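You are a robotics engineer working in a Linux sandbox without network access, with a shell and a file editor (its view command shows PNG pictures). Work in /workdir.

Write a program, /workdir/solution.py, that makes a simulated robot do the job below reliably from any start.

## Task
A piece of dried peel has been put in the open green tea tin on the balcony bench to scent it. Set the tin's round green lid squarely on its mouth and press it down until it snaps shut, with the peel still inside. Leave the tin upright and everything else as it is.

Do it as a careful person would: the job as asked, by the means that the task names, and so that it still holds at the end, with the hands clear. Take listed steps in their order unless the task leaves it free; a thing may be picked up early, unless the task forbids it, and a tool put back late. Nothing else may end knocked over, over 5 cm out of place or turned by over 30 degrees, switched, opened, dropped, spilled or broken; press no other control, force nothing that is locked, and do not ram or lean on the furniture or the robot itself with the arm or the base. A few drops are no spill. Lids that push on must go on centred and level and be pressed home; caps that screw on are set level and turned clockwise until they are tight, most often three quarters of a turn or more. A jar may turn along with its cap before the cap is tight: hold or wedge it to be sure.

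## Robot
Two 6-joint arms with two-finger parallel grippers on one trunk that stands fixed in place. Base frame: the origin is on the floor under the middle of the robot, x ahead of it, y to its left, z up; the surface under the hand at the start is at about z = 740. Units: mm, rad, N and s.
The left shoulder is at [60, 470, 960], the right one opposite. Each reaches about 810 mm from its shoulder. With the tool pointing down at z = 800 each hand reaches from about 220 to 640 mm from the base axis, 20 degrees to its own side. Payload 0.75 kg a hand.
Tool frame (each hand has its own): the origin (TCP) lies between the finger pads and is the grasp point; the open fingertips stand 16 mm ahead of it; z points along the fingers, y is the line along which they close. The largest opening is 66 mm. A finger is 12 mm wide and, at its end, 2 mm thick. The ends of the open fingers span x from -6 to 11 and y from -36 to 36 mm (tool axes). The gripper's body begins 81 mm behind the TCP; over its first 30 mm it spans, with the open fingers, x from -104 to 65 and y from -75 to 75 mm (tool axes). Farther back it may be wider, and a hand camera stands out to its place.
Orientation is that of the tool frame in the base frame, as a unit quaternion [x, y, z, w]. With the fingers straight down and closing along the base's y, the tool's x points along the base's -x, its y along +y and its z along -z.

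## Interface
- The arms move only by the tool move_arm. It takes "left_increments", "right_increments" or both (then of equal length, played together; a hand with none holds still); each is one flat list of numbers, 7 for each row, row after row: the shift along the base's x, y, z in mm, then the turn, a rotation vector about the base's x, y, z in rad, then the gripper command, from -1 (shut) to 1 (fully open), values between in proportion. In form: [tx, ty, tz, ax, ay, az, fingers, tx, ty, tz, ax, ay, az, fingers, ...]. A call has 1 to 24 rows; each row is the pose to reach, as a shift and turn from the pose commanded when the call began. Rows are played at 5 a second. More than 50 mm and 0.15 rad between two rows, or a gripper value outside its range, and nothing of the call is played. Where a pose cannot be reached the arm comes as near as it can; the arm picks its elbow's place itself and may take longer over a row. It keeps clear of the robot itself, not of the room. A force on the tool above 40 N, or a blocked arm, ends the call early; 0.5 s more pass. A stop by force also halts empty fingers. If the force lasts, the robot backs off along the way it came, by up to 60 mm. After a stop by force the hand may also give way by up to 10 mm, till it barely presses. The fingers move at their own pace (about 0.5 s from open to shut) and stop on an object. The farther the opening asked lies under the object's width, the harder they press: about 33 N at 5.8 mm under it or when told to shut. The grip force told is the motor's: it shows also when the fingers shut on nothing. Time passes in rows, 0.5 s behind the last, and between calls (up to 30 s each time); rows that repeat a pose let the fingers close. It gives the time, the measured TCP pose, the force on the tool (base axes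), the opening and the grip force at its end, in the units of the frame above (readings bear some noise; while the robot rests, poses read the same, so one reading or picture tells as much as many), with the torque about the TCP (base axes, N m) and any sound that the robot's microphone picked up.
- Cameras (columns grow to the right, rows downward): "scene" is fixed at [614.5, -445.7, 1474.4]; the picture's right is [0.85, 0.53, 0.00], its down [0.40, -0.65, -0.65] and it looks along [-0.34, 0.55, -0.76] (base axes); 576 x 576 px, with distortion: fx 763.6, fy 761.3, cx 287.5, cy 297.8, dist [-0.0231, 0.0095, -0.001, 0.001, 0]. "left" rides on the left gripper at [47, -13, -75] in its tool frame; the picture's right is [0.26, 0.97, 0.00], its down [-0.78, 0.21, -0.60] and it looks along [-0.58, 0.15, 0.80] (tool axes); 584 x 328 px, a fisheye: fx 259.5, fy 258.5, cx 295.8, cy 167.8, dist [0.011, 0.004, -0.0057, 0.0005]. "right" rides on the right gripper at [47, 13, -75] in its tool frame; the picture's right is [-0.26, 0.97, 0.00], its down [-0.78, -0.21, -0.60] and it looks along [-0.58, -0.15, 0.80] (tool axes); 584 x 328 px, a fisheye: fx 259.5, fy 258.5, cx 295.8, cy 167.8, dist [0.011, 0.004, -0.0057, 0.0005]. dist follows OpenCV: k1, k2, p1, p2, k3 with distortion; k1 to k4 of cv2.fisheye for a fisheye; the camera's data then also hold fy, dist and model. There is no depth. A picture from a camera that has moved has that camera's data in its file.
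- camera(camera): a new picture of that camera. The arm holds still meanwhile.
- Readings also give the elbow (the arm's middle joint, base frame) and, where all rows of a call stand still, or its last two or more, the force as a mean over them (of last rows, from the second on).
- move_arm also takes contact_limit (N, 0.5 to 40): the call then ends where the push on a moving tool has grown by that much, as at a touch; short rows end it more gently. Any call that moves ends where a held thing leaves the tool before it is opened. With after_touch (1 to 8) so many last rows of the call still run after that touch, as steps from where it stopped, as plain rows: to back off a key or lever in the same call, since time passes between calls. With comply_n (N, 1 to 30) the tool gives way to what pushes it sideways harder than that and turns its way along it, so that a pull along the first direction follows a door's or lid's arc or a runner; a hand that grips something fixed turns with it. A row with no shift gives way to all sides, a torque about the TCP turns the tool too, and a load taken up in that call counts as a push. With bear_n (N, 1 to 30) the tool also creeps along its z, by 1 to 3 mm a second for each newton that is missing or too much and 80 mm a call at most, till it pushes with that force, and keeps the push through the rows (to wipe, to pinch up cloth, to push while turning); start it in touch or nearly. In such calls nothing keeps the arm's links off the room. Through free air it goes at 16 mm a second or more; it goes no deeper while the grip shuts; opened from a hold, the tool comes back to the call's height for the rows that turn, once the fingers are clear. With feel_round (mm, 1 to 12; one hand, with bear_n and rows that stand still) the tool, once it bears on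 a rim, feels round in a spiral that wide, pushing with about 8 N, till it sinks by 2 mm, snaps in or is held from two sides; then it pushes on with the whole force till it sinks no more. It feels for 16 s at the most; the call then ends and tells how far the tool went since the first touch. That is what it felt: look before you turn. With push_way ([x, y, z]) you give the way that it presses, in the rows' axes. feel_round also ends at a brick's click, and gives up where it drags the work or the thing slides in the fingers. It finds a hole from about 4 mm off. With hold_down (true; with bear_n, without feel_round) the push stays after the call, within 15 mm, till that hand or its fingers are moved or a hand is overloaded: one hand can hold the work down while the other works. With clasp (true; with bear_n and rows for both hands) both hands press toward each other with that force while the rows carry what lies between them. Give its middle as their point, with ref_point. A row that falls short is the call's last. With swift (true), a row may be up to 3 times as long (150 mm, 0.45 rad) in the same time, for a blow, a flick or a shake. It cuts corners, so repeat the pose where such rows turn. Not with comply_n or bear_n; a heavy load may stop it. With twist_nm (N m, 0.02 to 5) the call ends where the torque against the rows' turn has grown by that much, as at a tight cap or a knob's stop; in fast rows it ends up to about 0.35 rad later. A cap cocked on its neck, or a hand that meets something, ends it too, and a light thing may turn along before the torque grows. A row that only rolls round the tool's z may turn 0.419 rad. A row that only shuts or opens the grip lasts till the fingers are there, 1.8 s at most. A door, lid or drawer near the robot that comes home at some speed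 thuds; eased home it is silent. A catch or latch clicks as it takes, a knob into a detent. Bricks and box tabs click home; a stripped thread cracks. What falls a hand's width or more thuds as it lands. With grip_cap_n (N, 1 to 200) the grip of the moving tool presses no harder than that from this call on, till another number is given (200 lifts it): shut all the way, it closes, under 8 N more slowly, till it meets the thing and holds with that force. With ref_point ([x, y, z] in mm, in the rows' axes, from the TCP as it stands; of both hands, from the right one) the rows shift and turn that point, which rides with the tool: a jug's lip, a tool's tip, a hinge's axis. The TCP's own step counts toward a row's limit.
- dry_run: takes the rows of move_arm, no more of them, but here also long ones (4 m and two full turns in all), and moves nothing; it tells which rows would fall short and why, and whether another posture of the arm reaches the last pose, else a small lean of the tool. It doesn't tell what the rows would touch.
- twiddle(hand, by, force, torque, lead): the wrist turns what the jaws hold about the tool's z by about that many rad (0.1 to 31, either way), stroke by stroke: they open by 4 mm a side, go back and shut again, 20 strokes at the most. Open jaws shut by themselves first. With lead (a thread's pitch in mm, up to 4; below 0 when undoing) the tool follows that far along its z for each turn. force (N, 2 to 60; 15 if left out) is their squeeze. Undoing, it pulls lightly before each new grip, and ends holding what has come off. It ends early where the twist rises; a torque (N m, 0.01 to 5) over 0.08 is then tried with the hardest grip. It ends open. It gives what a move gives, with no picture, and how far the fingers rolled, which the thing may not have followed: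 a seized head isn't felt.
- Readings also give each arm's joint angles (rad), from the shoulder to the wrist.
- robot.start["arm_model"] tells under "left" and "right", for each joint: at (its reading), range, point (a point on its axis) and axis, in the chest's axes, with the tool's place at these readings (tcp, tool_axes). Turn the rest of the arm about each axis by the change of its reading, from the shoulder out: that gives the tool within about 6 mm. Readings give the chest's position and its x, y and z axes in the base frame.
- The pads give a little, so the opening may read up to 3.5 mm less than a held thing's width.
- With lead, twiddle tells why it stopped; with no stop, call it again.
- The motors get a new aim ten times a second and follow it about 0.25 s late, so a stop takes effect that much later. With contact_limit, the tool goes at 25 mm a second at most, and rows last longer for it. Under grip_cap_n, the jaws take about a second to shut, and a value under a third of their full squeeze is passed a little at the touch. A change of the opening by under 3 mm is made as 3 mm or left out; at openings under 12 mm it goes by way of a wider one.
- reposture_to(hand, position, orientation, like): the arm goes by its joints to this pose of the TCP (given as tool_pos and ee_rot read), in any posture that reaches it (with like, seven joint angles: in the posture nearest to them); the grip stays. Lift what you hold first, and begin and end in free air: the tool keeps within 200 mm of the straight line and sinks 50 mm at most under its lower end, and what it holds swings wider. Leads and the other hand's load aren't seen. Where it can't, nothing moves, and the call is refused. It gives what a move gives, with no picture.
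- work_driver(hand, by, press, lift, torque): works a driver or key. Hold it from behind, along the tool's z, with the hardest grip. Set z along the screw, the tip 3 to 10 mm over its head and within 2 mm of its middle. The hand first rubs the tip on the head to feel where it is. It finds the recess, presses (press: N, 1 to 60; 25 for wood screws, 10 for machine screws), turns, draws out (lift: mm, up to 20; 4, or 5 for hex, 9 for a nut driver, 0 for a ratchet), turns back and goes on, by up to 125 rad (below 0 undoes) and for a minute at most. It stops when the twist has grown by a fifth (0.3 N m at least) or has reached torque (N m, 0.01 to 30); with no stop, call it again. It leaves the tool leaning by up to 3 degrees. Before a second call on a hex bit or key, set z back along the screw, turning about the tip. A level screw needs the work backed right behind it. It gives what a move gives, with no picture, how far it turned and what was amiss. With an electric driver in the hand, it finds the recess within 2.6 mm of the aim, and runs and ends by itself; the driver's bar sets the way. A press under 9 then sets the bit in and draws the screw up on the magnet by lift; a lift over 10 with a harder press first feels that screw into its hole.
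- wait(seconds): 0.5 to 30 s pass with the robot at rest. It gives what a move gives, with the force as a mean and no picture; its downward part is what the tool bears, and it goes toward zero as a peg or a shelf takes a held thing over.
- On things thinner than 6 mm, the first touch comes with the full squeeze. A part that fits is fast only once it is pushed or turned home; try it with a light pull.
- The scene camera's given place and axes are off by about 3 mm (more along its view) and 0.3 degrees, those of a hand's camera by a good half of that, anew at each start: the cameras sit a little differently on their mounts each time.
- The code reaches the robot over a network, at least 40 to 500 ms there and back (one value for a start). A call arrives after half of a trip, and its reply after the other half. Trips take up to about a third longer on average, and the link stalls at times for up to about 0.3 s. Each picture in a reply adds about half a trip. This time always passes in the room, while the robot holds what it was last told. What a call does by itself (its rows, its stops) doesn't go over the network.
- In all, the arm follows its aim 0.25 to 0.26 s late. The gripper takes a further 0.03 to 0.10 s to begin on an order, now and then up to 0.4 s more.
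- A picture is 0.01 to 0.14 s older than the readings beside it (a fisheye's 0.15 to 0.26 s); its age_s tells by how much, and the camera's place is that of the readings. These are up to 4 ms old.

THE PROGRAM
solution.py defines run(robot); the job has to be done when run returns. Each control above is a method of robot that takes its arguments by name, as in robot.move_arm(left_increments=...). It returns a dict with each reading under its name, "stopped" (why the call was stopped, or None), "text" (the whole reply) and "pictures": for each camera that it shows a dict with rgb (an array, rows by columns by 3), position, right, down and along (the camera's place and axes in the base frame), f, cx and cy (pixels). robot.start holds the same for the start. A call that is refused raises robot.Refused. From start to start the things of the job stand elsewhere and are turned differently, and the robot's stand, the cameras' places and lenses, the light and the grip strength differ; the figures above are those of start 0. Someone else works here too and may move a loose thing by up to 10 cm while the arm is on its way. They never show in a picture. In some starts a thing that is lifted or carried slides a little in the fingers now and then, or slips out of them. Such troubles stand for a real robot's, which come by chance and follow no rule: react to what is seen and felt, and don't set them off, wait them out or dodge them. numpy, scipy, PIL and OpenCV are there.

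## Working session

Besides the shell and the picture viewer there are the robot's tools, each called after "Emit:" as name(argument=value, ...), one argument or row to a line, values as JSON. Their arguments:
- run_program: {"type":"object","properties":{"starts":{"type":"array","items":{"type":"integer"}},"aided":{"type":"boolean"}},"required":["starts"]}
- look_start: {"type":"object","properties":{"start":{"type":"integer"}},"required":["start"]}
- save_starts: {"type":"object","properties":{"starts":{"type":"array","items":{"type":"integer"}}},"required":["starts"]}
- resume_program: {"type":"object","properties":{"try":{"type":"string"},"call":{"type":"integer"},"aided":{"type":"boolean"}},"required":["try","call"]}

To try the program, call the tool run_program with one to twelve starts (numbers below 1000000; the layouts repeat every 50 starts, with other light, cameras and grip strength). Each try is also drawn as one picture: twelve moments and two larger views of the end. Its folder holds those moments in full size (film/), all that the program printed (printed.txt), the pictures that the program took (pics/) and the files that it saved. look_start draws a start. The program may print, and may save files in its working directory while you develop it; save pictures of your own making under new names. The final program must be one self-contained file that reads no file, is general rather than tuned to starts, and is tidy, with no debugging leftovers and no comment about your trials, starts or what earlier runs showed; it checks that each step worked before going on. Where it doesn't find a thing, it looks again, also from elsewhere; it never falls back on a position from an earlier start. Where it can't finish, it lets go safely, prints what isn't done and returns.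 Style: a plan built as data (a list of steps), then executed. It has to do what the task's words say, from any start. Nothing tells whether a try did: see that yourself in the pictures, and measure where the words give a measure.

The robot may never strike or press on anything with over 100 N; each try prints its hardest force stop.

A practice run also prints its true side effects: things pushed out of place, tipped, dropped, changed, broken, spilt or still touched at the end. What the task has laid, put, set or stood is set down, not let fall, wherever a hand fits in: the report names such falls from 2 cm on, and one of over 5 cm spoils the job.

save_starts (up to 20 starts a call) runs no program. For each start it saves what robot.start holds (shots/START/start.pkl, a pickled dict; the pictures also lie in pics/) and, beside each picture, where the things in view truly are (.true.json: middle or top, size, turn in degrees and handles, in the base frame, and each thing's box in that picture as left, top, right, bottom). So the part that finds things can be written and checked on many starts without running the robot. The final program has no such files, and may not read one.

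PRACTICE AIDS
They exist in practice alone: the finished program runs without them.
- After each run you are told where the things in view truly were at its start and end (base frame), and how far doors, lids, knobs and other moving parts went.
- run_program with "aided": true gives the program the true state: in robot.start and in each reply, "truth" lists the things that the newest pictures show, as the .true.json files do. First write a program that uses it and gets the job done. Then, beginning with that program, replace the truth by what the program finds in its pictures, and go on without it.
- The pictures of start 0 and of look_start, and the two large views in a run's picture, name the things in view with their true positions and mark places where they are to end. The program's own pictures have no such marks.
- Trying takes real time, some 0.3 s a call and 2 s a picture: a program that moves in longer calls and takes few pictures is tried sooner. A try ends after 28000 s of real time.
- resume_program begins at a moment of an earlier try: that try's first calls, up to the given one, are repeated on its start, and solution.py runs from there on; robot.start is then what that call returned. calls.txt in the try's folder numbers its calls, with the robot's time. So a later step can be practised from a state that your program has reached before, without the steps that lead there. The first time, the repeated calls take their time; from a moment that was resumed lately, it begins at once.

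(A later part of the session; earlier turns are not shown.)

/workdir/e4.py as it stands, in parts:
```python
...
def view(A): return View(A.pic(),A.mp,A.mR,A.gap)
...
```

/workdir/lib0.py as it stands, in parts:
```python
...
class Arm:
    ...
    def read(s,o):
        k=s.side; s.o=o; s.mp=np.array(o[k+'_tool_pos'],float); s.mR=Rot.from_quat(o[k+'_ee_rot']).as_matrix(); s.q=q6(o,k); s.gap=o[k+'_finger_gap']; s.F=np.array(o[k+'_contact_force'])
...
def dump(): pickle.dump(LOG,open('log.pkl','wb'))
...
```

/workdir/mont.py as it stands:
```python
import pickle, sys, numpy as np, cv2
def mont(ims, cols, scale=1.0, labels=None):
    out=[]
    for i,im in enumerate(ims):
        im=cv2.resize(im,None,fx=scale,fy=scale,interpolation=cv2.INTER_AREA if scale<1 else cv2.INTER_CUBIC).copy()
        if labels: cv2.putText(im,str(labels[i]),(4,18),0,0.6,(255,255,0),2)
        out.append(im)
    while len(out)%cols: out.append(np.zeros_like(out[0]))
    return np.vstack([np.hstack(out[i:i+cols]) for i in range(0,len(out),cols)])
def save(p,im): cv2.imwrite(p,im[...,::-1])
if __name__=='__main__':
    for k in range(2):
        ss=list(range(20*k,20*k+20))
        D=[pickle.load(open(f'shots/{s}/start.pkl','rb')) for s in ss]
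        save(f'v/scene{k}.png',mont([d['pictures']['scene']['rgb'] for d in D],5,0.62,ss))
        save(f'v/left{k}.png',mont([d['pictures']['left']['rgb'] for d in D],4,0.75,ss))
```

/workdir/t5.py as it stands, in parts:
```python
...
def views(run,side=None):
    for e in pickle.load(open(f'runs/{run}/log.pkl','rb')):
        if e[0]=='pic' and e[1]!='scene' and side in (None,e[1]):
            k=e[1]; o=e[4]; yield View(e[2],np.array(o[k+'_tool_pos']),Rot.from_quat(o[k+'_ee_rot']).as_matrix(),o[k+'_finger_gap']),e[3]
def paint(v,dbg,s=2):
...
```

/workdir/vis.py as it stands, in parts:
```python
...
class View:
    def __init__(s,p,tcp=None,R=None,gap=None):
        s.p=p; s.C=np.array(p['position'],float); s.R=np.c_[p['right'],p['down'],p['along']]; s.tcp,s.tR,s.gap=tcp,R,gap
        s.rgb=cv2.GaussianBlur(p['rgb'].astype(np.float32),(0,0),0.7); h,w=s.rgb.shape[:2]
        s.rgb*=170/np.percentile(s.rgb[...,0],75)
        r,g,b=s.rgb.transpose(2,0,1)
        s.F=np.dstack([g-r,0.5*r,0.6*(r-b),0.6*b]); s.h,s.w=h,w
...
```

View /workdir/v/a.png

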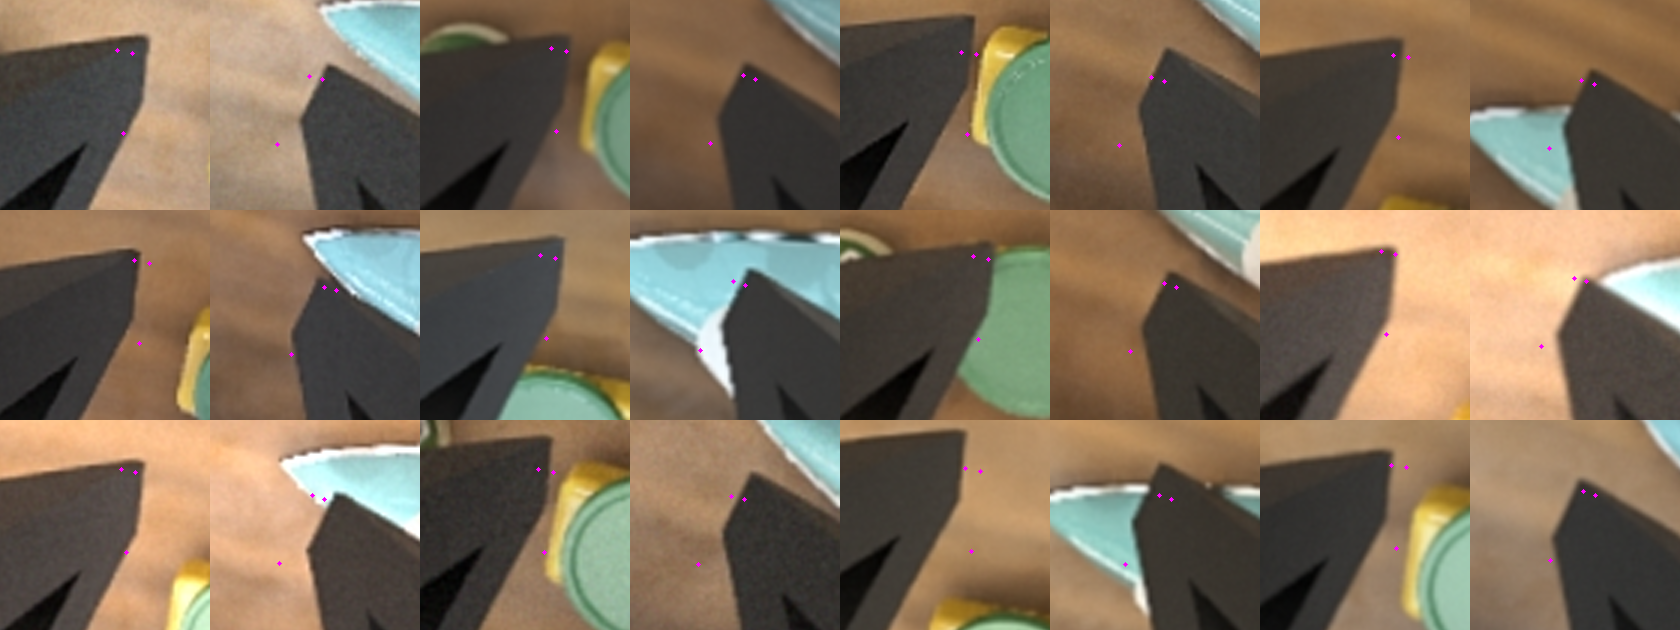

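```bash
cd /workdir; mkdir -p src; cat > src/a_base.py <<'E'
"""Set the round lid on the open tea tin and press it home.

The lid is wider than the jaws, so it is pinched where it overhangs what it lies on. It is laid on the mouth
a little off centre, which lets the lower finger leave outside the tin, then nudged into its seat and pressed.
All close work is aimed from the working hand's own camera, since the arms' readings are off by centimetres.
Lengths are in mm, angles in rad and forces in N.
"""
from dataclasses import dataclass

import cv2
import numpy as np
from scipy.spatial.transform import Rotation

UP = np.array([0.0, 0.0, 1.0])
DEG = np.pi / 180
BENCH_Z = 740.0
LID_RADIUS, LID_HEIGHT = 43.0, 9.6
TIN_RADIUS, TIN_HEIGHT = 39.3, 127.0
TIN_BANDS = (9.0, 27.0, 119.0)          # below the rim: brown to cream, cream to label, label to cream
SOAP_SIZE = np.array([100.0, 55.0, 32.0])
TIP_Z = 16.5                            # the fingertips along the tool's z
WIDE_OPEN = 66.0


class Setback(Exception):
    """A step did not have the effect that it should have had."""


# ---------------------------------------------------------------------------------------------- geometry

def norm(v):
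    return float(np.linalg.norm(v))


def unit(v):
    return v / np.maximum(np.linalg.norm(v, axis=-1, keepdims=True), 1e-9)


def flat(v):
    return v * [1.0, 1.0, 0.0]


def heading(yaw):
    return np.array([np.cos(yaw), np.sin(yaw), 0.0])


def bearing(v):
    return float(np.arctan2(v[1], v[0]))


def turn(vector):
    return Rotation.from_rotvec(vector).as_matrix()


def turn_between(first, second):
    return Rotation.from_matrix(second @ first.T).as_rotvec()


def about_z(angle):
    c, s = np.cos(angle), np.sin(angle)
    return np.array([[c, -s, 0.0], [s, c, 0.0], [0.0, 0.0, 1.0]])


def about_y(angle):
    c, s = np.cos(angle), np.sin(angle)
    return np.array([[c, 0.0, s], [0.0, 1.0, 0.0], [-s, 0.0, c]])


def attitude(yaw, pitch, roll=0.0):
    """Tool axes for fingers that point along yaw, pitch below the level."""
    return about_z(yaw) @ about_y(np.pi / 2 + pitch) @ about_z(roll)


def across(axis):
    u = unit(np.cross(axis, [0.0, 1.0, 0.0] if abs(axis[1]) < 0.9 else [1.0, 0.0, 0.0]))
    return u, np.cross(axis, u)


def ring(axis, count):
    u, v = across(axis)
    angles = np.linspace(0, 2 * np.pi, count, endpoint=False)[:, None]
    return np.cos(angles) * u + np.sin(angles) * v


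@dataclass
class Round:
    """A round thing as one camera sees it: the lid by its middle, the tin by the middle of its mouth."""
    centre: np.ndarray
    axis: np.ndarray
    score: float = 0.0                  # the share of the outline in view that the picture bears out
    shown: float = 0.0                  # the share of the outline that is in view
    spread: np.ndarray = None           # covariance of centre and axis

    @property
    def frame(self):
        """The least turn that takes the base's vertical to the axis."""
        lean = np.cross(UP, self.axis)
        return turn(unit(lean) * np.arctan2(norm(lean), self.axis[2]))

    @property
    def lean(self):
        return float(np.arccos(np.clip(self.axis[2], -1, 1)))

    def place(self, offset):
        return self.centre + self.frame @ offset

    def local(self, point):
        return (point - self.centre) @ self.frame

E
cat > src/b_vision.py <<'E'

# ------------------------------------------------------------------------------------------------ vision

GREEN, RED, BLUE, WARM, DARK = range(5)
FINGER_PROFILE = dict(z=[-66, -50, -40, 17], half_width=[22, 26, 21, 7], inner=[6, 5, 4, 0], outer=[27, 27, 17, 3])
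FINGER_LINES = np.array(@LINES@)


class Picture:
    """A picture from a hand's camera, with the pose of that hand."""

    def __init__(self, data, arm):
        self.data = data
        self.tcp, self.tool, self.gap, self.sign = arm.p, arm.R, arm.gap, arm.sign
        self.origin = np.array(data["position"], float) + arm.R @ arm.camera_shift
        self.axes = np.column_stack([data["right"], data["down"], data["along"]])
        self.rgb = cv2.GaussianBlur(data["rgb"].astype(np.float32), (0, 0), 0.7)
        self.height, self.width = self.rgb.shape[:2]
        r, g, b = np.log(self.rgb + 10).transpose(2, 0, 1)
        self.features = np.dstack([100 * (g - r), 50 * r, 50 * b, 50 * (r - b), -20 * (r + g + b)])

    def project(self, points):
        x, y, z = np.moveaxis((points - self.origin) @ self.axes, -1, 0)
        radius = np.hypot(x, y) + 1e-9
        angle = np.arctan2(radius, z)
        scale = angle * np.polyval([*self.data["dist"][3::-1], 1], np.minimum(angle ** 2, 2)) / radius
        return np.stack([self.data["f"] * x * scale + self.data["cx"], self.data["fy"] * y * scale + self.data["cy"]], -1)

    def rays(self, pixels):
        x = (pixels[..., 0] - self.data["cx"]) / self.data["f"]
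        y = (pixels[..., 1] - self.data["cy"]) / self.data["fy"]
        radius = np.hypot(x, y) + 1e-9
        angle = radius / np.polyval([*self.data["dist"][3::-1], 1], radius ** 2)
        return np.stack([x / radius * np.sin(angle), y / radius * np.sin(angle), np.cos(angle)], -1) @ self.axes.T

    def framed(self, points):
        u, v = np.moveaxis(self.project(points), -1, 0)
        return (v > 3) & (v < self.height - 4) & (np.hypot(u - self.width / 2, v - self.height / 2) < self.width / 2 - 10)

    def visible(self, points):
        """Which points are in the picture and not behind the hand's own fingers."""
        seen = self.framed(points)
        start, rays = (self.origin - self.tcp) @ self.tool, (points - self.origin) @ self.tool
        for z in np.linspace(-66, 17, 28):
            t = (z - start[2]) / np.maximum(rays[..., 2], 1e-3)
            x, y = np.abs(start[0] + t * rays[..., 0]), np.abs(start[1] + t * rays[..., 1]) - self.gap / 2
            half, inner, outer = (np.interp(z, FINGER_PROFILE["z"], FINGER_PROFILE[key])
                                  for key in ("half_width", "inner", "outer"))
            seen &= ~((t < 1.05) & (x < half + 1.5) & (y > inner - 0.3) & (y < outer + 1.5))
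        return seen

    def behind_lid(self, points, lid):
        way = self.origin + np.linspace(0.3, 1, 80)[:, None, None] * (points - self.origin) - lid.centre
        z = way @ lid.axis
        return ((np.abs(z) < LID_HEIGHT / 2 + 1.5) & (np.sum(way ** 2, -1) - z ** 2 < (LID_RADIUS + 1.5) ** 2)).any(0)


def sample(image, pixels):
    pixels = pixels.astype(np.float32)
    planes = [cv2.remap(np.ascontiguousarray(image[..., k:k + 3]), pixels, None, cv2.INTER_LINEAR,
                        borderMode=cv2.BORDER_REPLICATE) for k in range(0, image.shape[2], 3)]
    return np.dstack(planes)


# An outline is a list of edges: (points, tangents, the side on which the feature is higher, feature).

def flanks(thing, radius, eye):
    way = eye - thing.centre
    way = way - thing.axis * (way @ thing.axis)
    if norm(way) < radius + 8:
        return []
    near, side = radius / norm(way), np.cross(thing.axis, unit(way))
    return [near * unit(way) + s * np.sqrt(1 - near ** 2) * side for s in (1, -1)]


def lid_outline(lid, picture):
    eye, spokes, edges = picture.origin - lid.centre, ring(lid.axis, 96), []
    wall_shows = spokes @ eye > LID_RADIUS
    for side in (lid.axis, -lid.axis):
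        out = spokes[wall_shows != (eye @ side > LID_HEIGHT / 2)]
        edges.append((lid.centre + side * LID_HEIGHT / 2 + (LID_RADIUS - 0.3) * out, np.cross(side, out), -out - side, GREEN))
    for out in flanks(lid, LID_RADIUS, picture.origin):
        edges.append((lid.centre + LID_RADIUS * out + np.outer([-2.5, -1, 1, 2.5], lid.axis), lid.axis, -out, GREEN))
    return edges


def tin_outline(tin, picture, mouth=True):
    eye, spokes, axis = picture.origin - tin.centre, ring(tin.axis, 72), tin.axis
    out = spokes[np.sum(spokes * unit(eye + 60 * axis - TIN_RADIUS * spokes), 1) > 0.12]
    edges = [(tin.centre - depth * axis + TIN_RADIUS * out, np.cross(axis, out), higher * axis, feature)
             for depth, higher, feature in zip(TIN_BANDS, (-1, 1, -1), (BLUE, RED, RED))]
    if mouth and eye @ axis > 15:
        edges.append((tin.centre + (TIN_RADIUS - 0.8) * spokes, np.cross(axis, spokes), spokes, WARM))
    depths = np.linspace(TIN_BANDS[1] + 4, TIN_BANDS[2] - 4, 20)
    for out in flanks(tin, TIN_RADIUS, picture.origin):
        edges.append((tin.centre + TIN_RADIUS * out - np.outer(depths, axis), axis, -out, GREEN))
    return edges


def covered_tin_outline(tin, picture):
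    return tin_outline(tin, picture, mouth=False)


def finger_outline(hand, picture):
    edges = []
    for ends in FINGER_LINES * [1, -picture.sign, 1]:
        start, end = hand.centre + ends @ picture.tool.T
        inside = hand.centre + picture.tool @ [0, np.sign(ends[0, 1]) * 38, 4]
        points = np.linspace(start, end, 16)
        edges.append((points, unit(end - start), unit(inside - points), DARK))
    return edges


def trace(picture, outline, thing, cover):
    """The outline's points that are in view, their pixels, normals and features, and their share of the whole."""
    edges = outline(thing, picture)
    points, tangents, sides = (np.vstack([np.broadcast_to(e[k], e[0].shape) for e in edges]) for k in range(3))
    features = np.concatenate([np.full(len(e[0]), e[3]) for e in edges])
    pixels = picture.project(points)
    normals = unit(picture.project(points + 0.1 * tangents) - pixels)[:, ::-1] * [-1, 1]
    normals *= np.sign(np.sum(normals * (picture.project(points + 0.1 * sides) - pixels), 1))[:, None]
    seen = picture.framed(points) if outline is finger_outline else picture.visible(points)
    if cover is not None:
        seen &= ~picture.behind_lid(points, cover)
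    return points[seen], pixels[seen], normals[seen], features[seen], seen.mean() if len(seen) else 0.0


def find_edges(picture, pixels, normals, features, reach):
    """How far along each normal the picture's edge lies, and how clear it is."""
    steps = np.arange(-reach - 2.5, reach + 2.6, 0.5)
    lines, rows = pixels[:, None] + steps[None, :, None] * normals[:, None], np.arange(len(pixels))
    profile = sample(picture.features, lines)[rows, :, features]
    slope = (profile[:, 4:] - profile[:, :-4] + profile[:, 3:-1] - profile[:, 1:-3])[:, 3:-3] / 2
    best = np.argmax(slope * np.exp(-0.3 * (steps[5:-5] / reach) ** 2), 1)
    colours = sample(picture.rgb, lines)[rows[:, None], best[:, None] + np.arange(11)]
    change = colours[:, -1] - colours[:, 0]
    blend = np.einsum("nkc,nc->nk", colours - colours[:, :1], change) / (np.sum(change ** 2, 1)[:, None] + 1)
    halfway = 0.5 * (5.5 - np.clip(blend, 0, 1).sum(1))
    return steps[5:-5][best] + np.clip(halfway, -1, 1), np.clip((slope[rows, best] - 2) / 5, 0, 1)


def fit(picture, outline, guess, cover=None, free=(30.0, 5 * DEG), reaches=(8, 6, 4, 3, 2, 2)):
    """Lay a thing's outline on the picture's edges. free: how far its centre and axis may be from the guess."""
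    thing = guess
    prior = np.diag(np.repeat(free, (3, 2)) ** -2.0)
    for reach in reaches:
        points, pixels, normals, features, shown = trace(picture, outline, thing, cover)
        if len(points) < 12:
            return Round(guess.centre, guess.axis)
        gaps, clarity = find_edges(picture, pixels, normals, features, reach)
        u, v = across(thing.axis)
        motions = (*np.eye(3), np.cross(u, points - thing.centre), np.cross(v, points - thing.centre))
        effect = np.stack([np.sum(normals * (picture.project(points + 0.01 * m) - pixels), 1) * 100 for m in motions], 1)
        back = np.cross(thing.axis, guess.axis)
        pull, step = np.r_[guess.centre - thing.centre, back @ u, back @ v], np.zeros(5)
        for scale in (reach / 2, reach / 3, reach / 4 + 0.2, reach / 4 + 0.2):
            weights = clarity / (1 + ((gaps - effect @ step) / scale) ** 2) ** 2
            information = effect.T @ (effect * weights[:, None]) + prior
            step = np.linalg.solve(information, effect.T @ (weights * gaps) + prior @ pull)
        thing = Round(thing.centre + step[:3], turn(step[3] * u + step[4] * v) @ thing.axis)
    to_axis = np.block([[np.eye(3), np.zeros((3, 2))], [np.zeros((3, 3)), np.column_stack([-v, u])]])
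    thing.score, thing.shown = float(np.mean(clarity * (np.abs(gaps - effect @ step) < 1.2))), shown
    thing.spread = to_axis @ np.linalg.inv(information) @ to_axis.T
    return thing


def slide(picture, outline, guess, cover=None, reach=24):
    """A coarse match: the outline is slid over the picture at several sizes."""
    _, pixels, normals, features, _ = trace(picture, outline, guess, cover)
    if len(pixels) < 12:
        return guess
    soft, columns = cv2.GaussianBlur(picture.features, (0, 0), 1.3), np.arange(len(pixels))
    shifts = np.mgrid[-reach:reach + 1:2, -reach:reach + 1:2].reshape(2, -1).T
    middle, matches = picture.project(guess.centre), []
    for zoom in (0.88, 0.94, 1.0, 1.06, 1.12):
        moved = middle + (pixels - middle) * zoom + shifts[:, None]
        contrast = (sample(soft, moved + 2 * normals) - sample(soft, moved - 2 * normals))[:, columns, features]
        scores = np.tanh(contrast / 20).mean(1)
        matches.append((scores.max(), zoom, shifts[scores.argmax()]))
    _, zoom, shift = max(matches, key=lambda match: match[0])
    return Round(picture.origin + picture.rays(middle + shift) * norm(guess.centre - picture.origin) / zoom, guess.axis)


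def track(picture, outline, guess, cover=None, free=(30.0, 5 * DEG)):
    """The better of two fits: from the guess itself and from its coarse match."""
    fits = [fit(picture, outline, start, cover, free) for start in (guess, slide(picture, outline, guess, cover))]
    return max(fits, key=lambda thing: thing.score * np.sqrt(thing.shown))

E
cat > cal_fingers.py <<'E'
import types,pickle,numpy as np,cv2
from scipy.spatial.transform import Rotation as Rot
from mont import mont,save
np.set_printoptions(precision=2,suppress=True,linewidth=200)
# lines in LEFT hand's tool frame
L0=[]
for sg in (1,-1):
    L0+=[[[5,sg*33.3,16.5],[-3.5,sg*33.3,16.5]],[[-5.5,sg*33.6,14],[-12,sg*35,-12]],[[7.5,sg*36,14],[13,sg*41,-6]]]
G={}; exec(open('src/a_base.py').read()+open('src/b_vision.py').read().replace('@LINES@',repr(L0)),G); globals().update(G)
P=[]
for s in range(40):
    d=pickle.load(open(f'shots/{s}/start.pkl','rb'))
    for side,sg in (('left',-1),('right',1)):
        arm=types.SimpleNamespace(p=np.array(d[side+'_tool_pos']),R=Rot.from_quat(d[side+'_ee_rot']).as_matrix(),gap=66,sign=sg,camera_shift=np.zeros(3))
        P.append(Picture(d['pictures'][side],arm))
print({(p.data['f'],p.data['cx'],p.data['cy'],tuple(p.data['dist'])) for p in P})
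L=np.array(L0,float); F=[Round(p.tcp,UP) for p in P]
for it in range(8):
    G['FINGER_LINES']=L
    F=[fit(p,finger_outline,Round(p.tcp,UP),free=(3,1e-4),reaches=(12,8,6,4) if it<3 else (12,8,5,3,2,2)) for p in P]
    T=np.array([(f.centre-p.tcp)@p.tool*[1,-p.sign,1] for f,p in zip(F,P)]); res=[]
    for f,p in zip(F,P):
        pts,pix,n,ft,_=trace(p,finger_outline,f,None); g,c=find_edges(p,pix,n,ft,8 if it<3 else 3)
        J=np.stack([np.sum(n*(p.project(pts+.01*p.tool@(m*[1,-p.sign,1]))-pix),1)*100 for m in np.eye(3)],1)
        res.append(g[:,None]*J/np.sum(J*J,1)[:,None])
    r=np.median(res,0).reshape(6,16,3); t=np.linspace(0,1,16)
    for i in range(6): k=np.polyfit(t,r[i],1); L[i,0]+=k[1]; L[i,1]+=k[0]+k[1]
    L+=np.median(T,0); print(it,np.median(T,0),T.std(0),np.mean([f.score for f in F]),min(f.score for f in F),T[0::2].mean(0),T[1::2].mean(0))
print(np.round(L,1).tolist())
ims=[]
for f,p in list(zip(F,P))[:6]:
    im=cv2.resize(p.data['rgb'],None,fx=2,fy=2,interpolation=cv2.INTER_CUBIC)
    for u,v in trace(p,finger_outline,f,None)[1]: cv2.circle(im,(int(u*2+1),int(v*2+1)),1,(255,0,255),-1)
    ims.append(im[130:450,230:950])
save('v/a.png',mont(ims,2))
E
python cal_fingers.py
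```

```text
{(259.5, 295.8, 167.8, (np.float64(0.011), np.float64(0.004), np.float64(-0.0057), np.float64(0.0005)))}
0 [1.38 0.06 0.39] [1.67 1.31 1.89] 0.7683984391391278 0.5094974040985107 [ 1.38 -0.43 -0.19] [1.35 0.21 1.16]
1 [-0.01 -0.06 -0.16] [1.67 1.28 1.91] 0.9211007066071033 0.6268264651298523 [ 0.04 -0.57 -0.78] [-0.03  0.1   0.66]
2 [-0.   -0.03 -0.12] [1.7  1.24 1.97] 0.9190703444182873 0.6090736985206604 [ 0.05 -0.51 -0.62] [0.04 0.08 0.67]
3 [-0.   -0.01 -0.  ] [1.69 1.24 1.97] 0.9244650207459927 0.5906656384468079 [ 0.05 -0.48 -0.48] [0.04 0.11 0.8 ]
4 [-0.01 -0.    0.02] [1.69 1.24 1.97] 0.9245785340666771 0.5802218317985535 [ 0.04 -0.48 -0.46] [0.04 0.12 0.83]
5 [-0.01  0.03  0.15] [1.67 1.28 1.91] 0.927385788410902 0.5979797840118408 [ 0.04 -0.48 -0.46] [-0.03  0.19  0.97]
6 [-0.01  0.    0.02] [1.67 1.28 1.91] 0.9276717700064182 0.5981016755104065 [ 0.04 -0.51 -0.59] [-0.03  0.16  0.84]
7 [-0.01 -0.03 -0.11] [1.7  1.24 1.97] 0.9247097320854664 0.5804373621940613 [ 0.04 -0.51 -0.59] [0.03 0.09 0.7 ]
[[[6.3, 33.2, 16.7], [-2.2, 33.3, 16.6]], [[-3.7, 34.2, 14.1], [-10.5, 35.1, -11.8]], [[8.8, 35.9, 14.2], [13.8, 40.9, -6.0]], [[6.3, -33.1, 16.7], [-2.2, -33.2, 16.7]], [[-4.0, -34.0, 14.2], [-10.5, -35.5, -11.8]], [[9.0, -36.1, 14.2], [14.2, -41.0, -5.9]]]
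```

View /workdir/v/a.png

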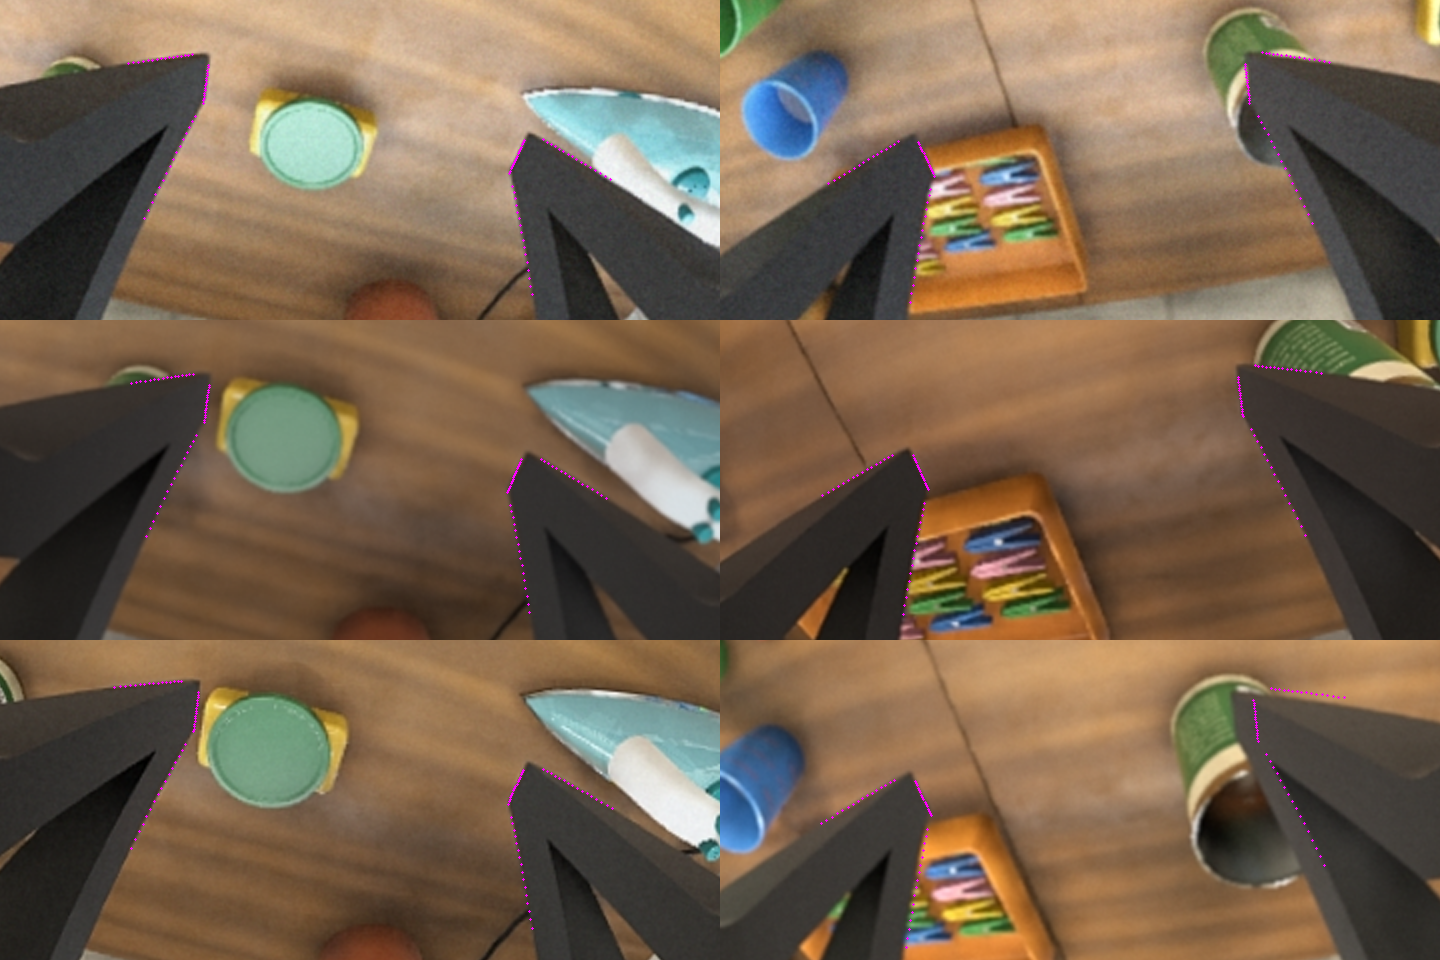

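```bash
cd /workdir; python - <<'E'
s=open('src/b_vision.py').read()
s=s.replace('FINGER_LINES = np.array(@LINES@)','''FINGER_LINES = np.array([[[6.3, 33.2, 16.7], [-2.2, 33.2, 16.7]],      # an open finger's outline, tool axes
                         [[-3.9, 34.1, 14.2], [-10.5, 35.3, -11.8]],
                         [[8.9, 36.0, 14.2], [14.0, 41.0, -6.0]]])''')
s=s.replace("for ends in FINGER_LINES * [1, -picture.sign, 1]:","for ends in (*FINGER_LINES, *FINGER_LINES * [1, -1, 1]):")
s=s.replace("self.tcp, self.tool, self.gap, self.sign = arm.p, arm.R, arm.gap, arm.sign","self.tcp, self.tool, self.gap = arm.p, arm.R, arm.gap")
s+='''
def green_spots(picture):
    """The rays through the middles of the picture's green patches."""
    green = cv2.GaussianBlur(np.clip(picture.features[..., GREEN], -20, 35), (0, 0), 8)
    rows, columns = np.nonzero((green == cv2.dilate(green, np.ones((25, 25)))) & (green > -5))
    spots = []
    for k in np.argsort(-green[rows, columns]):
        spot = np.array([columns[k], rows[k]], float)
        if all(norm(spot - other) > 18 for other in spots):
            spots.append(spot)
    return [picture.rays(spot) for spot in spots]


def over_bench(point):
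    return 150 < point[0] < 760 and abs(point[1]) < 520


def greenness(picture, points):
    """The mean and the scatter of the green at those of the points that are in view."""
    points = points[picture.visible(points)]
    if len(points) < 4:
        return -np.inf, np.inf
    values = sample(picture.features, picture.project(points)[None])[0, :, GREEN]
    return float(values.mean()), float(values.std())


def lid_face(picture, lid):
    spokes = ring(lid.axis, 12)
    return greenness(picture, lid.centre + lid.axis * LID_HEIGHT / 2 + np.vstack([r * spokes for r in (8, 18, 28)]))


def search(picture, outline, heights, to_centre):
    """Fits of an upright outline to the green patches, taken to lie at each of the given heights."""
    for ray in green_spots(picture):
        for height in heights:
            point = picture.origin + ray * (height - picture.origin[2]) / min(ray[2], -1e-3)
            if over_bench(point):
                yield track(picture, outline, Round(point + to_centre(ray), UP))

'''
open('src/b_vision.py','w').write(s)
E
cat > dv.py <<'E'
import types,pickle,glob,json,sys,numpy as np,cv2
from mont import mont,save
np.set_printoptions(precision=1,suppress=True,linewidth=200)
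SRC=''.join(open(f).read() for f in sorted(glob.glob('/workdir/src/[a-y]_*.py')))
exec(compile(SRC,'main','exec'),globals())
def tr(o,name): return next((t for t in o or [] if t['name']==name),None)
def fake(p,R,gap,shift=None): return types.SimpleNamespace(p=np.array(p),R=R,gap=gap,camera_shift=np.zeros(3) if shift is None else shift)
def starts(n=40):
    for s in range(n):
        d=pickle.load(open(f'/workdir/shots/{s}/start.pkl','rb')); T=[]
        for c in ('scene','left','right'): T+=json.load(open(f'/workdir/shots/{s}/pics/000_{c}.true.json'))['things']
        for side in ('left','right'):
            yield s,side,Picture(d['pictures'][side],fake(d[side+'_tool_pos'],Rotation.from_quat(d[side+'_ee_rot']).as_matrix(),66)),T
def paint(p,items,s=1.5):
    im=cv2.resize(p.data['rgb'],None,fx=s,fy=s,interpolation=cv2.INTER_CUBIC)
    for outline,th,cover in items:
        pts,pix,n,ft,_=trace(p,outline,th,cover)
        if not len(pts): continue
        g,c=find_edges(p,pix,n,ft,2)
        for (u,v),ok in zip(pix,(np.abs(g)<1.2)&(c>.3)): cv2.circle(im,(int(round((u+.5)*s-.5)),int(round((v+.5)*s-.5))),1,(0,0,255) if ok else (255,0,0),-1)
    return im
E
cat > t6.py <<'E'
from dv import *
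from multiprocessing import Pool
cv2.setNumThreads(1)
A=list(starts())
def one(i):
    s,side,p,T=A[i]; out=[]
    h=track(p,finger_outline,Round(p.tcp,UP),free=(3,1e-4)); out.append(('F',s,side,round(h.score,2)))
    l=np.array(tr(T,'lid')['centre']); t=np.array(tr(T,'green tea tin')['centre'])+[0,0,64]
    for th in search(p,lid_outline,(770,868),lambda r:0):
        if th.score>.4: out.append(('L',norm(flat(th.centre-l))<55,s,side,round(th.score,2),round(th.shown,2),th.centre-l,round(th.lean/DEG),np.array(lid_face(p,th))))
    for th in search(p,tin_outline,(795,),lambda r:25*unit(flat(r))+72*UP):
        if th.score>.35: out.append(('T',norm(flat(th.centre-t))<55,s,side,round(th.score,2),round(th.shown,2),th.centre-t,round(th.lean/DEG)))
    return out
import time,os; t0=time.time()
R=sum(Pool(os.cpu_count()).map(one,range(80)),[]); print(time.time()-t0,os.cpu_count())
print('finger',sorted(r[3] for r in R if r[0]=='F')[:12])
for k in 'LT':
    for ok in (False,True):
        X=[r for r in R if r[0]==k and r[1]==ok]; print(k,ok,len(X))
        if ok:
            best={}
            for r in X: best[r[2:4]]=max(best.get(r[2:4],r),r,key=lambda r:r[4])
            X=sorted(best.values(),key=lambda r:r[4]); print(len(X),np.median([r[4] for r in X]),np.std([r[6] for r in X if r[4]>.7],0),np.mean([r[6] for r in X if r[4]>.7],0))
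        else: X.sort(key=lambda r:-r[4])
        for r in X[:9]: print('  ',*r[2:])
E
python t6.py
```

```text
87.49253392219543 2
finger [0.49, 0.69, 0.72, 0.77, 0.78, 0.78, 0.79, 0.79, 0.8, 0.8, 0.82, 0.83]
L False 484
   13 left 1.0 0.29 [ -73.5 -570.3  -35.2] 3 [-inf  inf]
   20 left 1.0 0.15 [ -65.3 -623.6  -66.5] 1 [-inf  inf]
   21 right 1.0 0.52 [ -37.7 -672.8  -29.2] 5 [49.9  4.2]
   25 left 1.0 0.21 [  33.1 -125.1  -46.7] 1 [-inf  inf]
   25 right 1.0 0.3 [ 65.6  27.3 -52.3] 1 [-inf  inf]
   28 right 1.0 0.39 [ 52.   32.  -50.5] 2 [42.1  0.6]
   29 left 1.0 0.31 [ -27.6 -614.   -59.5] 6 [-inf  inf]
   19 right 0.99 1.0 [  75.2 -236.5   38.4] 6 [6.4 7.6]
   19 right 0.99 1.0 [  69.9 -236.4   43.4] 7 [6.3 7.6]
L True 137
72 1.0 [12.9 17.5 18.3] [ 4.2  2.8 -8.7]
   19 right 0.4 0.28 [-45.4  22.5  16.3] 1 [-inf  inf]
   31 right 0.54 0.25 [-46.8  15.3   0.1] 0 [-inf  inf]
   6 right 0.61 1.0 [ 14.9   9.6 -43.4] 1 [26.7 22.1]
   7 right 0.78 0.41 [  6.5  35.3 -47.5] 1 [-3.8 13.2]
   25 right 0.79 0.28 [ 14.6 -36.7  52. ] 2 [-inf  inf]
   37 right 0.82 0.38 [ 19.8  -6.9 -41.4] 1 [-2.8 11.5]
   5 right 0.87 0.31 [  4.5  13.7 -40.6] 2 [-inf  inf]
   9 right 0.87 0.65 [-12.5 -14.9  21.1] 8 [11.4  9.8]
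   18 left 0.87 0.53 [0.2 4.8 2.9] 8 [15.3  1.9]
T False 94
   4 left 1.0 0.21 [  0.9 -58.5 -32.8] 2
   13 left 1.0 0.1 [ -87.5 -332.8   -7.5] 3
   29 left 1.0 0.1 [ -45.5 -338.8  -24.5] 3
   28 left 0.98 1.0 [-46.1 204.8 -72.2] 5
   26 left 0.91 0.12 [  38.1 -365.4   18.1] 1
   27 left 0.91 0.15 [ -44.5 -408.4  -39.5] 2
   37 left 0.9 0.19 [ -28.7 -511.8  -45.3] 4
   16 left 0.88 0.12 [ -40.8 -408.8  -40.9] 3
   3 left 0.86 0.07 [ -91.2 -356.1   -7.7] 0
T True 56
56 0.855 [11.  13.1  9.1] [ 1.4 -1.9 -8.2]
   32 left 0.49 0.27 [ 11.3   1.  -66.5] 4
   15 left 0.57 0.07 [-16.   -5.9  -4.8] 2
   2 left 0.61 0.51 [  2.4 -29.6 -24.8] 2
   24 left 0.64 0.35 [ 11.4 -15.1 -39.4] 4
   9 right 0.65 0.65 [  4.    8.5 -26.2] 3
   11 right 0.7 0.47 [  7.9  -2.  -30.6] 3
   26 right 0.71 0.84 [-17.8  19.1 -10.4] 4
   28 right 0.71 1.0 [19.2 -1.3  1.2] 5
   18 right 0.72 0.99 [ 9.7 -2.7 -4. ] 3
```

```bash
cd /workdir; cat > t6.py <<'E'
from dv import *
from multiprocessing import Pool
cv2.setNumThreads(1)
A=list(starts())
def col(p,P):
    P=P[p.visible(P)]
    if len(P)<4: return np.full(4,np.nan)
    v=sample(p.features,p.project(P)[None])[0]; return np.r_[v[:,0].mean(),v[:,0].std(),2*v[:,WARM].mean(),v[:,RED].mean()*2]
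def one(i):
    s,side,p,T=A[i]; out=[]
    l=np.array(tr(T,'lid')['centre']); t=np.array(tr(T,'green tea tin')['centre'])+[0,0,64]
    for th in search(p,lid_outline,(770,868),lambda r:0):
        sp=ring(th.axis,12)
        if th.score>.6 and th.shown>.55: out.append(('L',norm(flat(th.centre-l))<55,s,side,round(th.score,2),round(th.shown,2),th.centre-l,round(th.lean/DEG),col(p,th.centre+th.axis*4.8+np.vstack([r*sp for r in (8,18,28)]))))
    for th in search(p,tin_outline,(795,),lambda r:25*unit(flat(r))+72*UP):
        sp=ring(th.axis,36); sp=sp[sp@unit(flat(p.origin-th.centre))>.6]*TIN_RADIUS
        if th.score>.55 and th.shown>.45 and len(sp): out.append(('T',norm(flat(th.centre-t))<55,s,side,round(th.score,2),round(th.shown,2),th.centre-t,round(th.lean/DEG),col(p,np.vstack([th.centre+sp-d*th.axis for d in (40,60,80,100)])),col(p,th.centre+sp-18*th.axis)))
    return out
R=sum(Pool(2).map(one,range(80)),[]); pickle.dump(R,open('/tmp/R.pkl','wb'))
for k in 'LT':
    for ok in (False,True):
        X=[r for r in R if r[0]==k and r[1]==ok]
        if ok:
            best={}
            for r in X: best[r[2:4]]=max(best.get(r[2:4],r),r,key=lambda r:r[4])
            X=list(best.values()); print(k,'true',len(X)); print(np.nanpercentile([np.r_[r[4]*100,r[5]*100,r[6][2],r[7],np.concatenate(r[8:])] for r in X],[0,5,50,95,100],axis=0))
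        else:
            X=[r for r in X if r[8][0]>5 and (r[8][1]<10 or k=='T')]; X.sort(key=lambda r:-r[4]); print(k,'false',len(X))
            for r in X[:12]: print('  ',*r[2:])
E
python t6.py
```

```text
L false 30
   19 right 0.99 1.0 [  75.2 -236.5   38.4] 6 [  6.4   7.6  18.  373.5]
   19 right 0.99 1.0 [  69.9 -236.4   43.4] 7 [  6.3   7.6  18.  374.7]
   29 right 0.98 1.0 [-123.2 -576.4   24.2] 5 [ 64.7   4.6   5.1 390.2]
   4 right 0.97 1.0 [-178.4 -642.7   -8.4] 4 [ 63.1   2.7  -4.1 409.7]
   23 right 0.97 1.0 [ -66.8 -612.8  -56.8] 6 [  62.1    5.6 -109.5  398.8]
   35 right 0.97 0.58 [ -47.8 -667.6   -4.7] 4 [ 50.5   4.5 -87.6 442.9]
   19 right 0.96 1.0 [-134.5 -694.2  -30.9] 8 [ 63.3   5.9   8.2 439.5]
   20 right 0.96 1.0 [-121.9 -681.1   24.5] 3 [ 61.    3.3  -2.  428.2]
   23 right 0.96 1.0 [-193.7 -633.9  -46.3] 7 [ 66.3   2.8  -6.9 417.1]
   37 right 0.96 1.0 [-154.3 -681.4   38.2] 5 [ 54.3   4.1   4.9 449.7]
   37 right 0.95 0.71 [ -37.  -640.2   50.4] 3 [ 50.6   4.1 -91.  424. ]
   25 right 0.94 0.66 [ -24.1 -639.4   34.1] 4 [  61.1    5.3 -109.5  419.3]
L true 58
[[ 61.   57.  -43.4   0.   11.4   0.3 -28.8 450. ]
 [ 95.   67.5 -27.1   1.   16.    0.4 -21.  461.6]
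 [100.  100.   -8.6   3.   26.5   0.9  -8.8 492.7]
 [100.  100.   11.2   7.   37.2   3.4   2.1 529. ]
 [100.  100.   21.1   9.   47.8  22.1   6.5 538.5]]
T false 5
   26 right 0.64 1.0 [   4.8 -535.8 -158.3] 4 [ 38.3   7.6 -81.7 422.6] [ 46.8   4.4 -87.3 437.2]
   23 right 0.57 1.0 [ -81.6 -419.8 -148.4] 2 [ 41.4   8.4 -80.8 397.5] [ 40.1   7.9 -74.1 440.4]
   27 right 0.57 1.0 [ -68.  -387.5  -98.3] 3 [ 28.9   8.  -62.9 401.3] [ 36.2   6.1 -66.8 446.8]
   27 right 0.56 1.0 [ -67.8 -388.8 -100.2] 3 [ 28.9   8.  -63.  401.2] [ 36.3   6.1 -67.  446.5]
   12 right 0.55 1.0 [ -81.2 -410.  -116.3] 3 [ 29.5  10.  -63.9 408.9] [ 41.6   5.9 -73.4 452.5]
T true 41
[[ 61.   45.  -30.6   1.    7.4   5.6   7.6 431.5 -19.7   0.2  12.4 468.9]
 [ 70.   48.  -24.8   1.    9.    5.8  11.6 436.9 -14.1   0.5  18.5 493.5]
 [ 85.   75.   -6.5   3.   17.1  10.1  26.4 455.4  -8.1   1.2  29.3 535.5]
 [ 93.  100.    1.2   6.   27.6  17.4  39.1 478.8  -1.1   2.6  43.5 552.4]
 [ 94.  100.    6.8   7.   32.6  20.9  43.3 500.6  -0.    5.9  50.2 557.8]]
```

```bash
cd /workdir; python - <<'E'
import pickle
L=pickle.load(open('runs/012_start7/log.pkl','rb'))
for e in L:
    if e[0]=='move' and ('snap' in e[5]['text'] or e[5]['stopped']): print({k:v for k,v in e[5].items() if not k.startswith(('left','right','truth','text','chest'))})
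E
python - <<'E'
s=open('/workdir/src/b_vision.py').read()
i=s.index('def slide(')
s=s[:i]+'''def slide(picture, outline, guess, cover, doubt):
    """A coarse match: the outline is slid over the picture at several sizes, by up to doubt mm."""
    _, pixels, normals, features, _ = trace(picture, outline, guess, cover)
    if len(pixels) < 12:
        return guess
    distance = norm(guess.centre - picture.origin)
    stride = max(1.5, doubt / distance * picture.data["f"] / 10)
    soft, columns = cv2.GaussianBlur(picture.features, (0, 0), 0.65 * stride), np.arange(len(pixels))
    shifts = stride * np.mgrid[-10:11, -10:11].reshape(2, -1).T
    middle, matches = picture.project(guess.centre), []
    for zoom in 1 + np.linspace(-1, 1, 5) * min(doubt / distance, 0.2):
        moved = middle + (pixels - middle) * zoom + shifts[:, None]
        contrast = sample(soft, moved + stride * normals) - sample(soft, moved - stride * normals)
        scores = np.tanh(contrast[:, columns, features] / 20).mean(1)
        matches.append((scores.max(), zoom, shifts[scores.argmax()]))
    _, zoom, shift = max(matches, key=lambda match: match[0])
    return Round(picture.origin + picture.rays(middle + shift) * distance / zoom, guess.axis)


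def track(picture, outline, guess, cover=None, doubt=30.0, free=(30.0, 5 * DEG)):
    """The best of the fits that start from the guess itself and from coarse matches around it."""
    starts = guess, slide(picture, outline, guess, cover, doubt / 3), slide(picture, outline, guess, cover, doubt)
    return max((fit(picture, outline, start, cover, free) for start in starts), key=lambda thing: thing.merit)


def colour(picture, points):
    """The mean and the scatter of each feature at those of the points that are in view."""
    points = points[picture.visible(points)]
    if len(points) < 3:
        return np.full((2, 5), np.nan)
    values = sample(picture.features, picture.project(points)[None])[0]
    return values.mean(0), values.std(0)


def is_lid(picture, lid, least_shown=0.4):
    if lid.score < 0.7 or lid.shown < least_shown:
        return False
    near_face = lid.axis * np.sign((picture.origin - lid.centre) @ lid.axis) * LID_HEIGHT / 2
    mean, scatter = colour(picture, lid.centre + near_face + np.vstack([r * ring(lid.axis, 12) for r in (8, 18, 28)]))
    return 3 < mean[GREEN] < 62 and scatter[GREEN] < 16 and mean[WARM] > -28


def is_tin(picture, tin, least_shown=0.3):
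    if tin.score < 0.6 or tin.shown < least_shown or tin.lean > 14 * DEG:
        return False
    spokes = ring(tin.axis, 48)
    wall = tin.centre + TIN_RADIUS * spokes[spokes @ unit(flat(picture.origin - tin.centre)) > 0.5]
    label, _ = colour(picture, np.vstack([wall - depth * tin.axis for depth in (40, 60, 80, 100)]))
    cream, _ = colour(picture, np.vstack([wall - depth * tin.axis for depth in (22, 123)]))
    return label[GREEN] > cream[GREEN] + 8 and cream[RED] > label[RED] + 10


def green_spots(picture):
    """The rays through the middles of the picture's green patches."""
    green = cv2.GaussianBlur(np.clip(picture.features[..., GREEN], -20, 35), (0, 0), 8)
    rows, columns = np.nonzero((green == cv2.dilate(green, np.ones((25, 25)))) & (green > -5))
    spots = []
    for k in np.argsort(-green[rows, columns]):
        spot = np.array([columns[k], rows[k]], float)
        if all(norm(spot - other) > 18 for other in spots):
            spots.append(spot)
    return [picture.rays(spot) for spot in spots]


def in_work_area(point):
    return 170 < point[0] < 720 and abs(point[1]) < 450


def spots_at(picture, height):
    points = [picture.origin + ray * (height - picture.origin[2]) / min(ray[2], -1e-3) for ray in green_spots(picture)]
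    return [point for point in points if in_work_area(point)]


def best(things):
    return max(things, key=lambda thing: thing.merit, default=None)


def search_lid(picture):
    guesses = [Round(point, UP) for height in (20, TIN_HEIGHT) for point in spots_at(picture, BENCH_Z + height)]
    fits = [track(picture, lid_outline, guess, free=(30.0, 15 * DEG)) for guess in guesses]
    return best(lid for lid in fits if is_lid(picture, lid, 0.6) and lid.score > 0.8 and in_work_area(lid.centre)
                and -45 < lid.centre[2] - BENCH_Z < TIN_HEIGHT + 45)


def search_tin(picture, cover=None):
    guesses = [Round(point + 25 * unit(flat(point - picture.origin)) + 72 * UP, UP)
               for point in spots_at(picture, BENCH_Z + TIN_HEIGHT - 72)]
    fits = [track(picture, tin_outline, guess, cover) for guess in guesses]
    return best(tin for tin in fits if is_tin(picture, tin, 0.5) and abs(tin.centre[2] - BENCH_Z - TIN_HEIGHT) < 45)


def soap_under(picture, lid):
    """The middle and the yaw of the yellow soap in the lid's frame, or None if the lid does not lie on it."""
    grid = np.mgrid[-110:111:4, -110:111:4].reshape(2, -1).T
    points = lid.centre + np.c_[grid, np.full(len(grid), -20.0)] @ lid.frame.T
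    points = points[picture.visible(points) & ~picture.behind_lid(points, lid)]
    if len(points) < 200:
        return None
    values = sample(picture.features, picture.project(points)[None])[0]
    yellow = values[:, GREEN] + 2 * values[:, WARM]
    yellow = np.clip((yellow - np.median(yellow) - 20) / 25, 0, 1) * (values[:, GREEN] < 5)
    eye, rays = lid.local(picture.origin), (points - picture.origin) @ lid.frame
    top, foot = (eye + rays * ((z - eye[2]) / rays[:, 2:]) for z in (-LID_HEIGHT / 2 - 1, -LID_HEIGHT / 2 - SOAP_SIZE[2] + 1))

    def overlaps(middles, yaw):
        first, last = ((end @ about_z(yaw))[None, :, :2] - (middles @ about_z(yaw))[:, None, :2] for end in (top, foot))
        crossings = [(s * (SOAP_SIZE[:2] / 2 - 1) - first) / (last - first + 1e-6) for s in (1, -1)]
        inside = np.maximum(np.minimum(*crossings).max(-1), 0) < np.minimum(np.maximum(*crossings).min(-1), 1)
        return inside @ yellow / (inside @ (1 - yellow) + yellow.sum() + 1)

    middle, yaw = np.zeros(3), 0.0
    for stride, yaws in ((8.0, np.arange(0, 180, 10)), (1.5, np.arange(-8, 9, 2))):
        middles = middle + stride * np.c_[np.mgrid[-4:5, -4:5].reshape(2, -1).T, np.zeros(81)]
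        table = np.array([overlaps(middles, yaw + change * DEG) for change in yaws])
        row, column = np.unravel_index(table.argmax(), table.shape)
        middle, yaw = middles[column], yaw + yaws[row] * DEG
    return (middle, yaw) if table.max() > 0.45 else None


def overhang(soap, yaw):
    """How far a finger that points along yaw can go under the lid's edge before it meets the soap."""
    depths = np.arange(0.0, 40.0, 0.5)
    free = np.ones(len(depths), bool)
    for side in (-7, 0, 7):
        tips = np.outer(depths - LID_RADIUS, heading(yaw)) + side * heading(yaw + np.pi / 2)
        free &= (np.abs((tips - soap[0]) @ about_z(soap[1]))[:, :2] > SOAP_SIZE[:2] / 2).any(1)
    return depths[-1] if free.all() else depths[np.argmin(free)]

'''
s=s.replace('''def tin_outline(tin, picture, mouth=True):''','def tin_outline(tin, picture):').replace("if mouth and eye","if eye").replace('''def covered_tin_outline(tin, picture):
    return tin_outline(tin, picture, mouth=False)


''','')
open('/workdir/src/b_vision.py','w').write(s)
s=open('/workdir/src/a_base.py').read()
s=s.replace('''    @property
    def frame''','''    @property
    def merit(self):
        return self.score * np.sqrt(self.shown)

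    @property
    def frame''')
open('/workdir/src/a_base.py','w').write(s)
E
cd /workdir; cat > t6.py <<'E'
from dv import *
from multiprocessing import Pool
cv2.setNumThreads(1)
A=list(starts())
def one(i):
    s,side,p,T=A[i]
    l=np.array(tr(T,'lid')['centre']); t=np.array(tr(T,'green tea tin')['centre'])+[0,0,64]
    L=search_lid(p); N=search_tin(p); so=L and soap_under(p,L); h=track(p,finger_outline,Round(p.tcp,UP),doubt=8,free=(3,1e-4))
    sh=lambda o,c:trace(p,o,Round(c,UP),None)[4]
    return s,side,L and L.centre-l,sh(lid_outline,l),N and N.centre-t,sh(tin_outline,t),so,h.score
R=Pool(2).map(one,range(80))
print('lid',sum(r[2] is not None for r in R),'wrong',[r[:3] for r in R if r[2] is not None and norm(r[2])>60],'missed',[(*r[:2],round(r[3],2)) for r in R if r[2] is None and r[3]>.7])
print('tin',sum(r[4] is not None for r in R),'wrong',[(*r[:2],r[4]) for r in R if r[4] is not None and norm(r[4])>60],'missed',[(*r[:2],round(r[5],2)) for r in R if r[4] is None and r[5]>.7])
S=np.array([[*r[6][0][:2],r[6][1]/DEG,overhang(r[6],0)] for r in R if r[6]]); print(len(S),np.percentile(S,[0,10,50,90,100],axis=0)); print(sorted(round(r[7],2) for r in R)[:12])
E
time python t6.py
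```

```text
{'stopped': None, 'time_s': 106.1, 'heard': 'snap'}
{'stopped': 'stopped in row 3 (right hand): the force on the tool passed its limit at 40 N (the readings are from after the stop); the commanded pose is now the measured one', 'time_s': 117.0, 'stops so far': '1, the hardest at 40 N', 'stopped in row 3 (right hand)': 'the force on the tool passed its limit at 40 N (the readings are from after the stop); the commanded pose is now the measured one'}
lid 58 wrong [(19, 'right', array([  69.5, -236.4,   43.9])), (20, 'right', array([ 69.2, -98.8,  43.7]))] missed []
tin 38 wrong [] missed []
54 [[-24.  -25.5  -4.    0. ]
 [ -1.5  -3.   84.   13.5]
 [  0.   -1.5  88.   15.5]
 [  1.5   0.   90.   17. ]
 [ 25.5   3.   96.   18.5]]
[0.58, 0.71, 0.77, 0.78, 0.78, 0.79, 0.79, 0.8, 0.8, 0.8, 0.82, 0.83]
real	2m13.158s
user	4m11.574s
sys	0m7.212s
```

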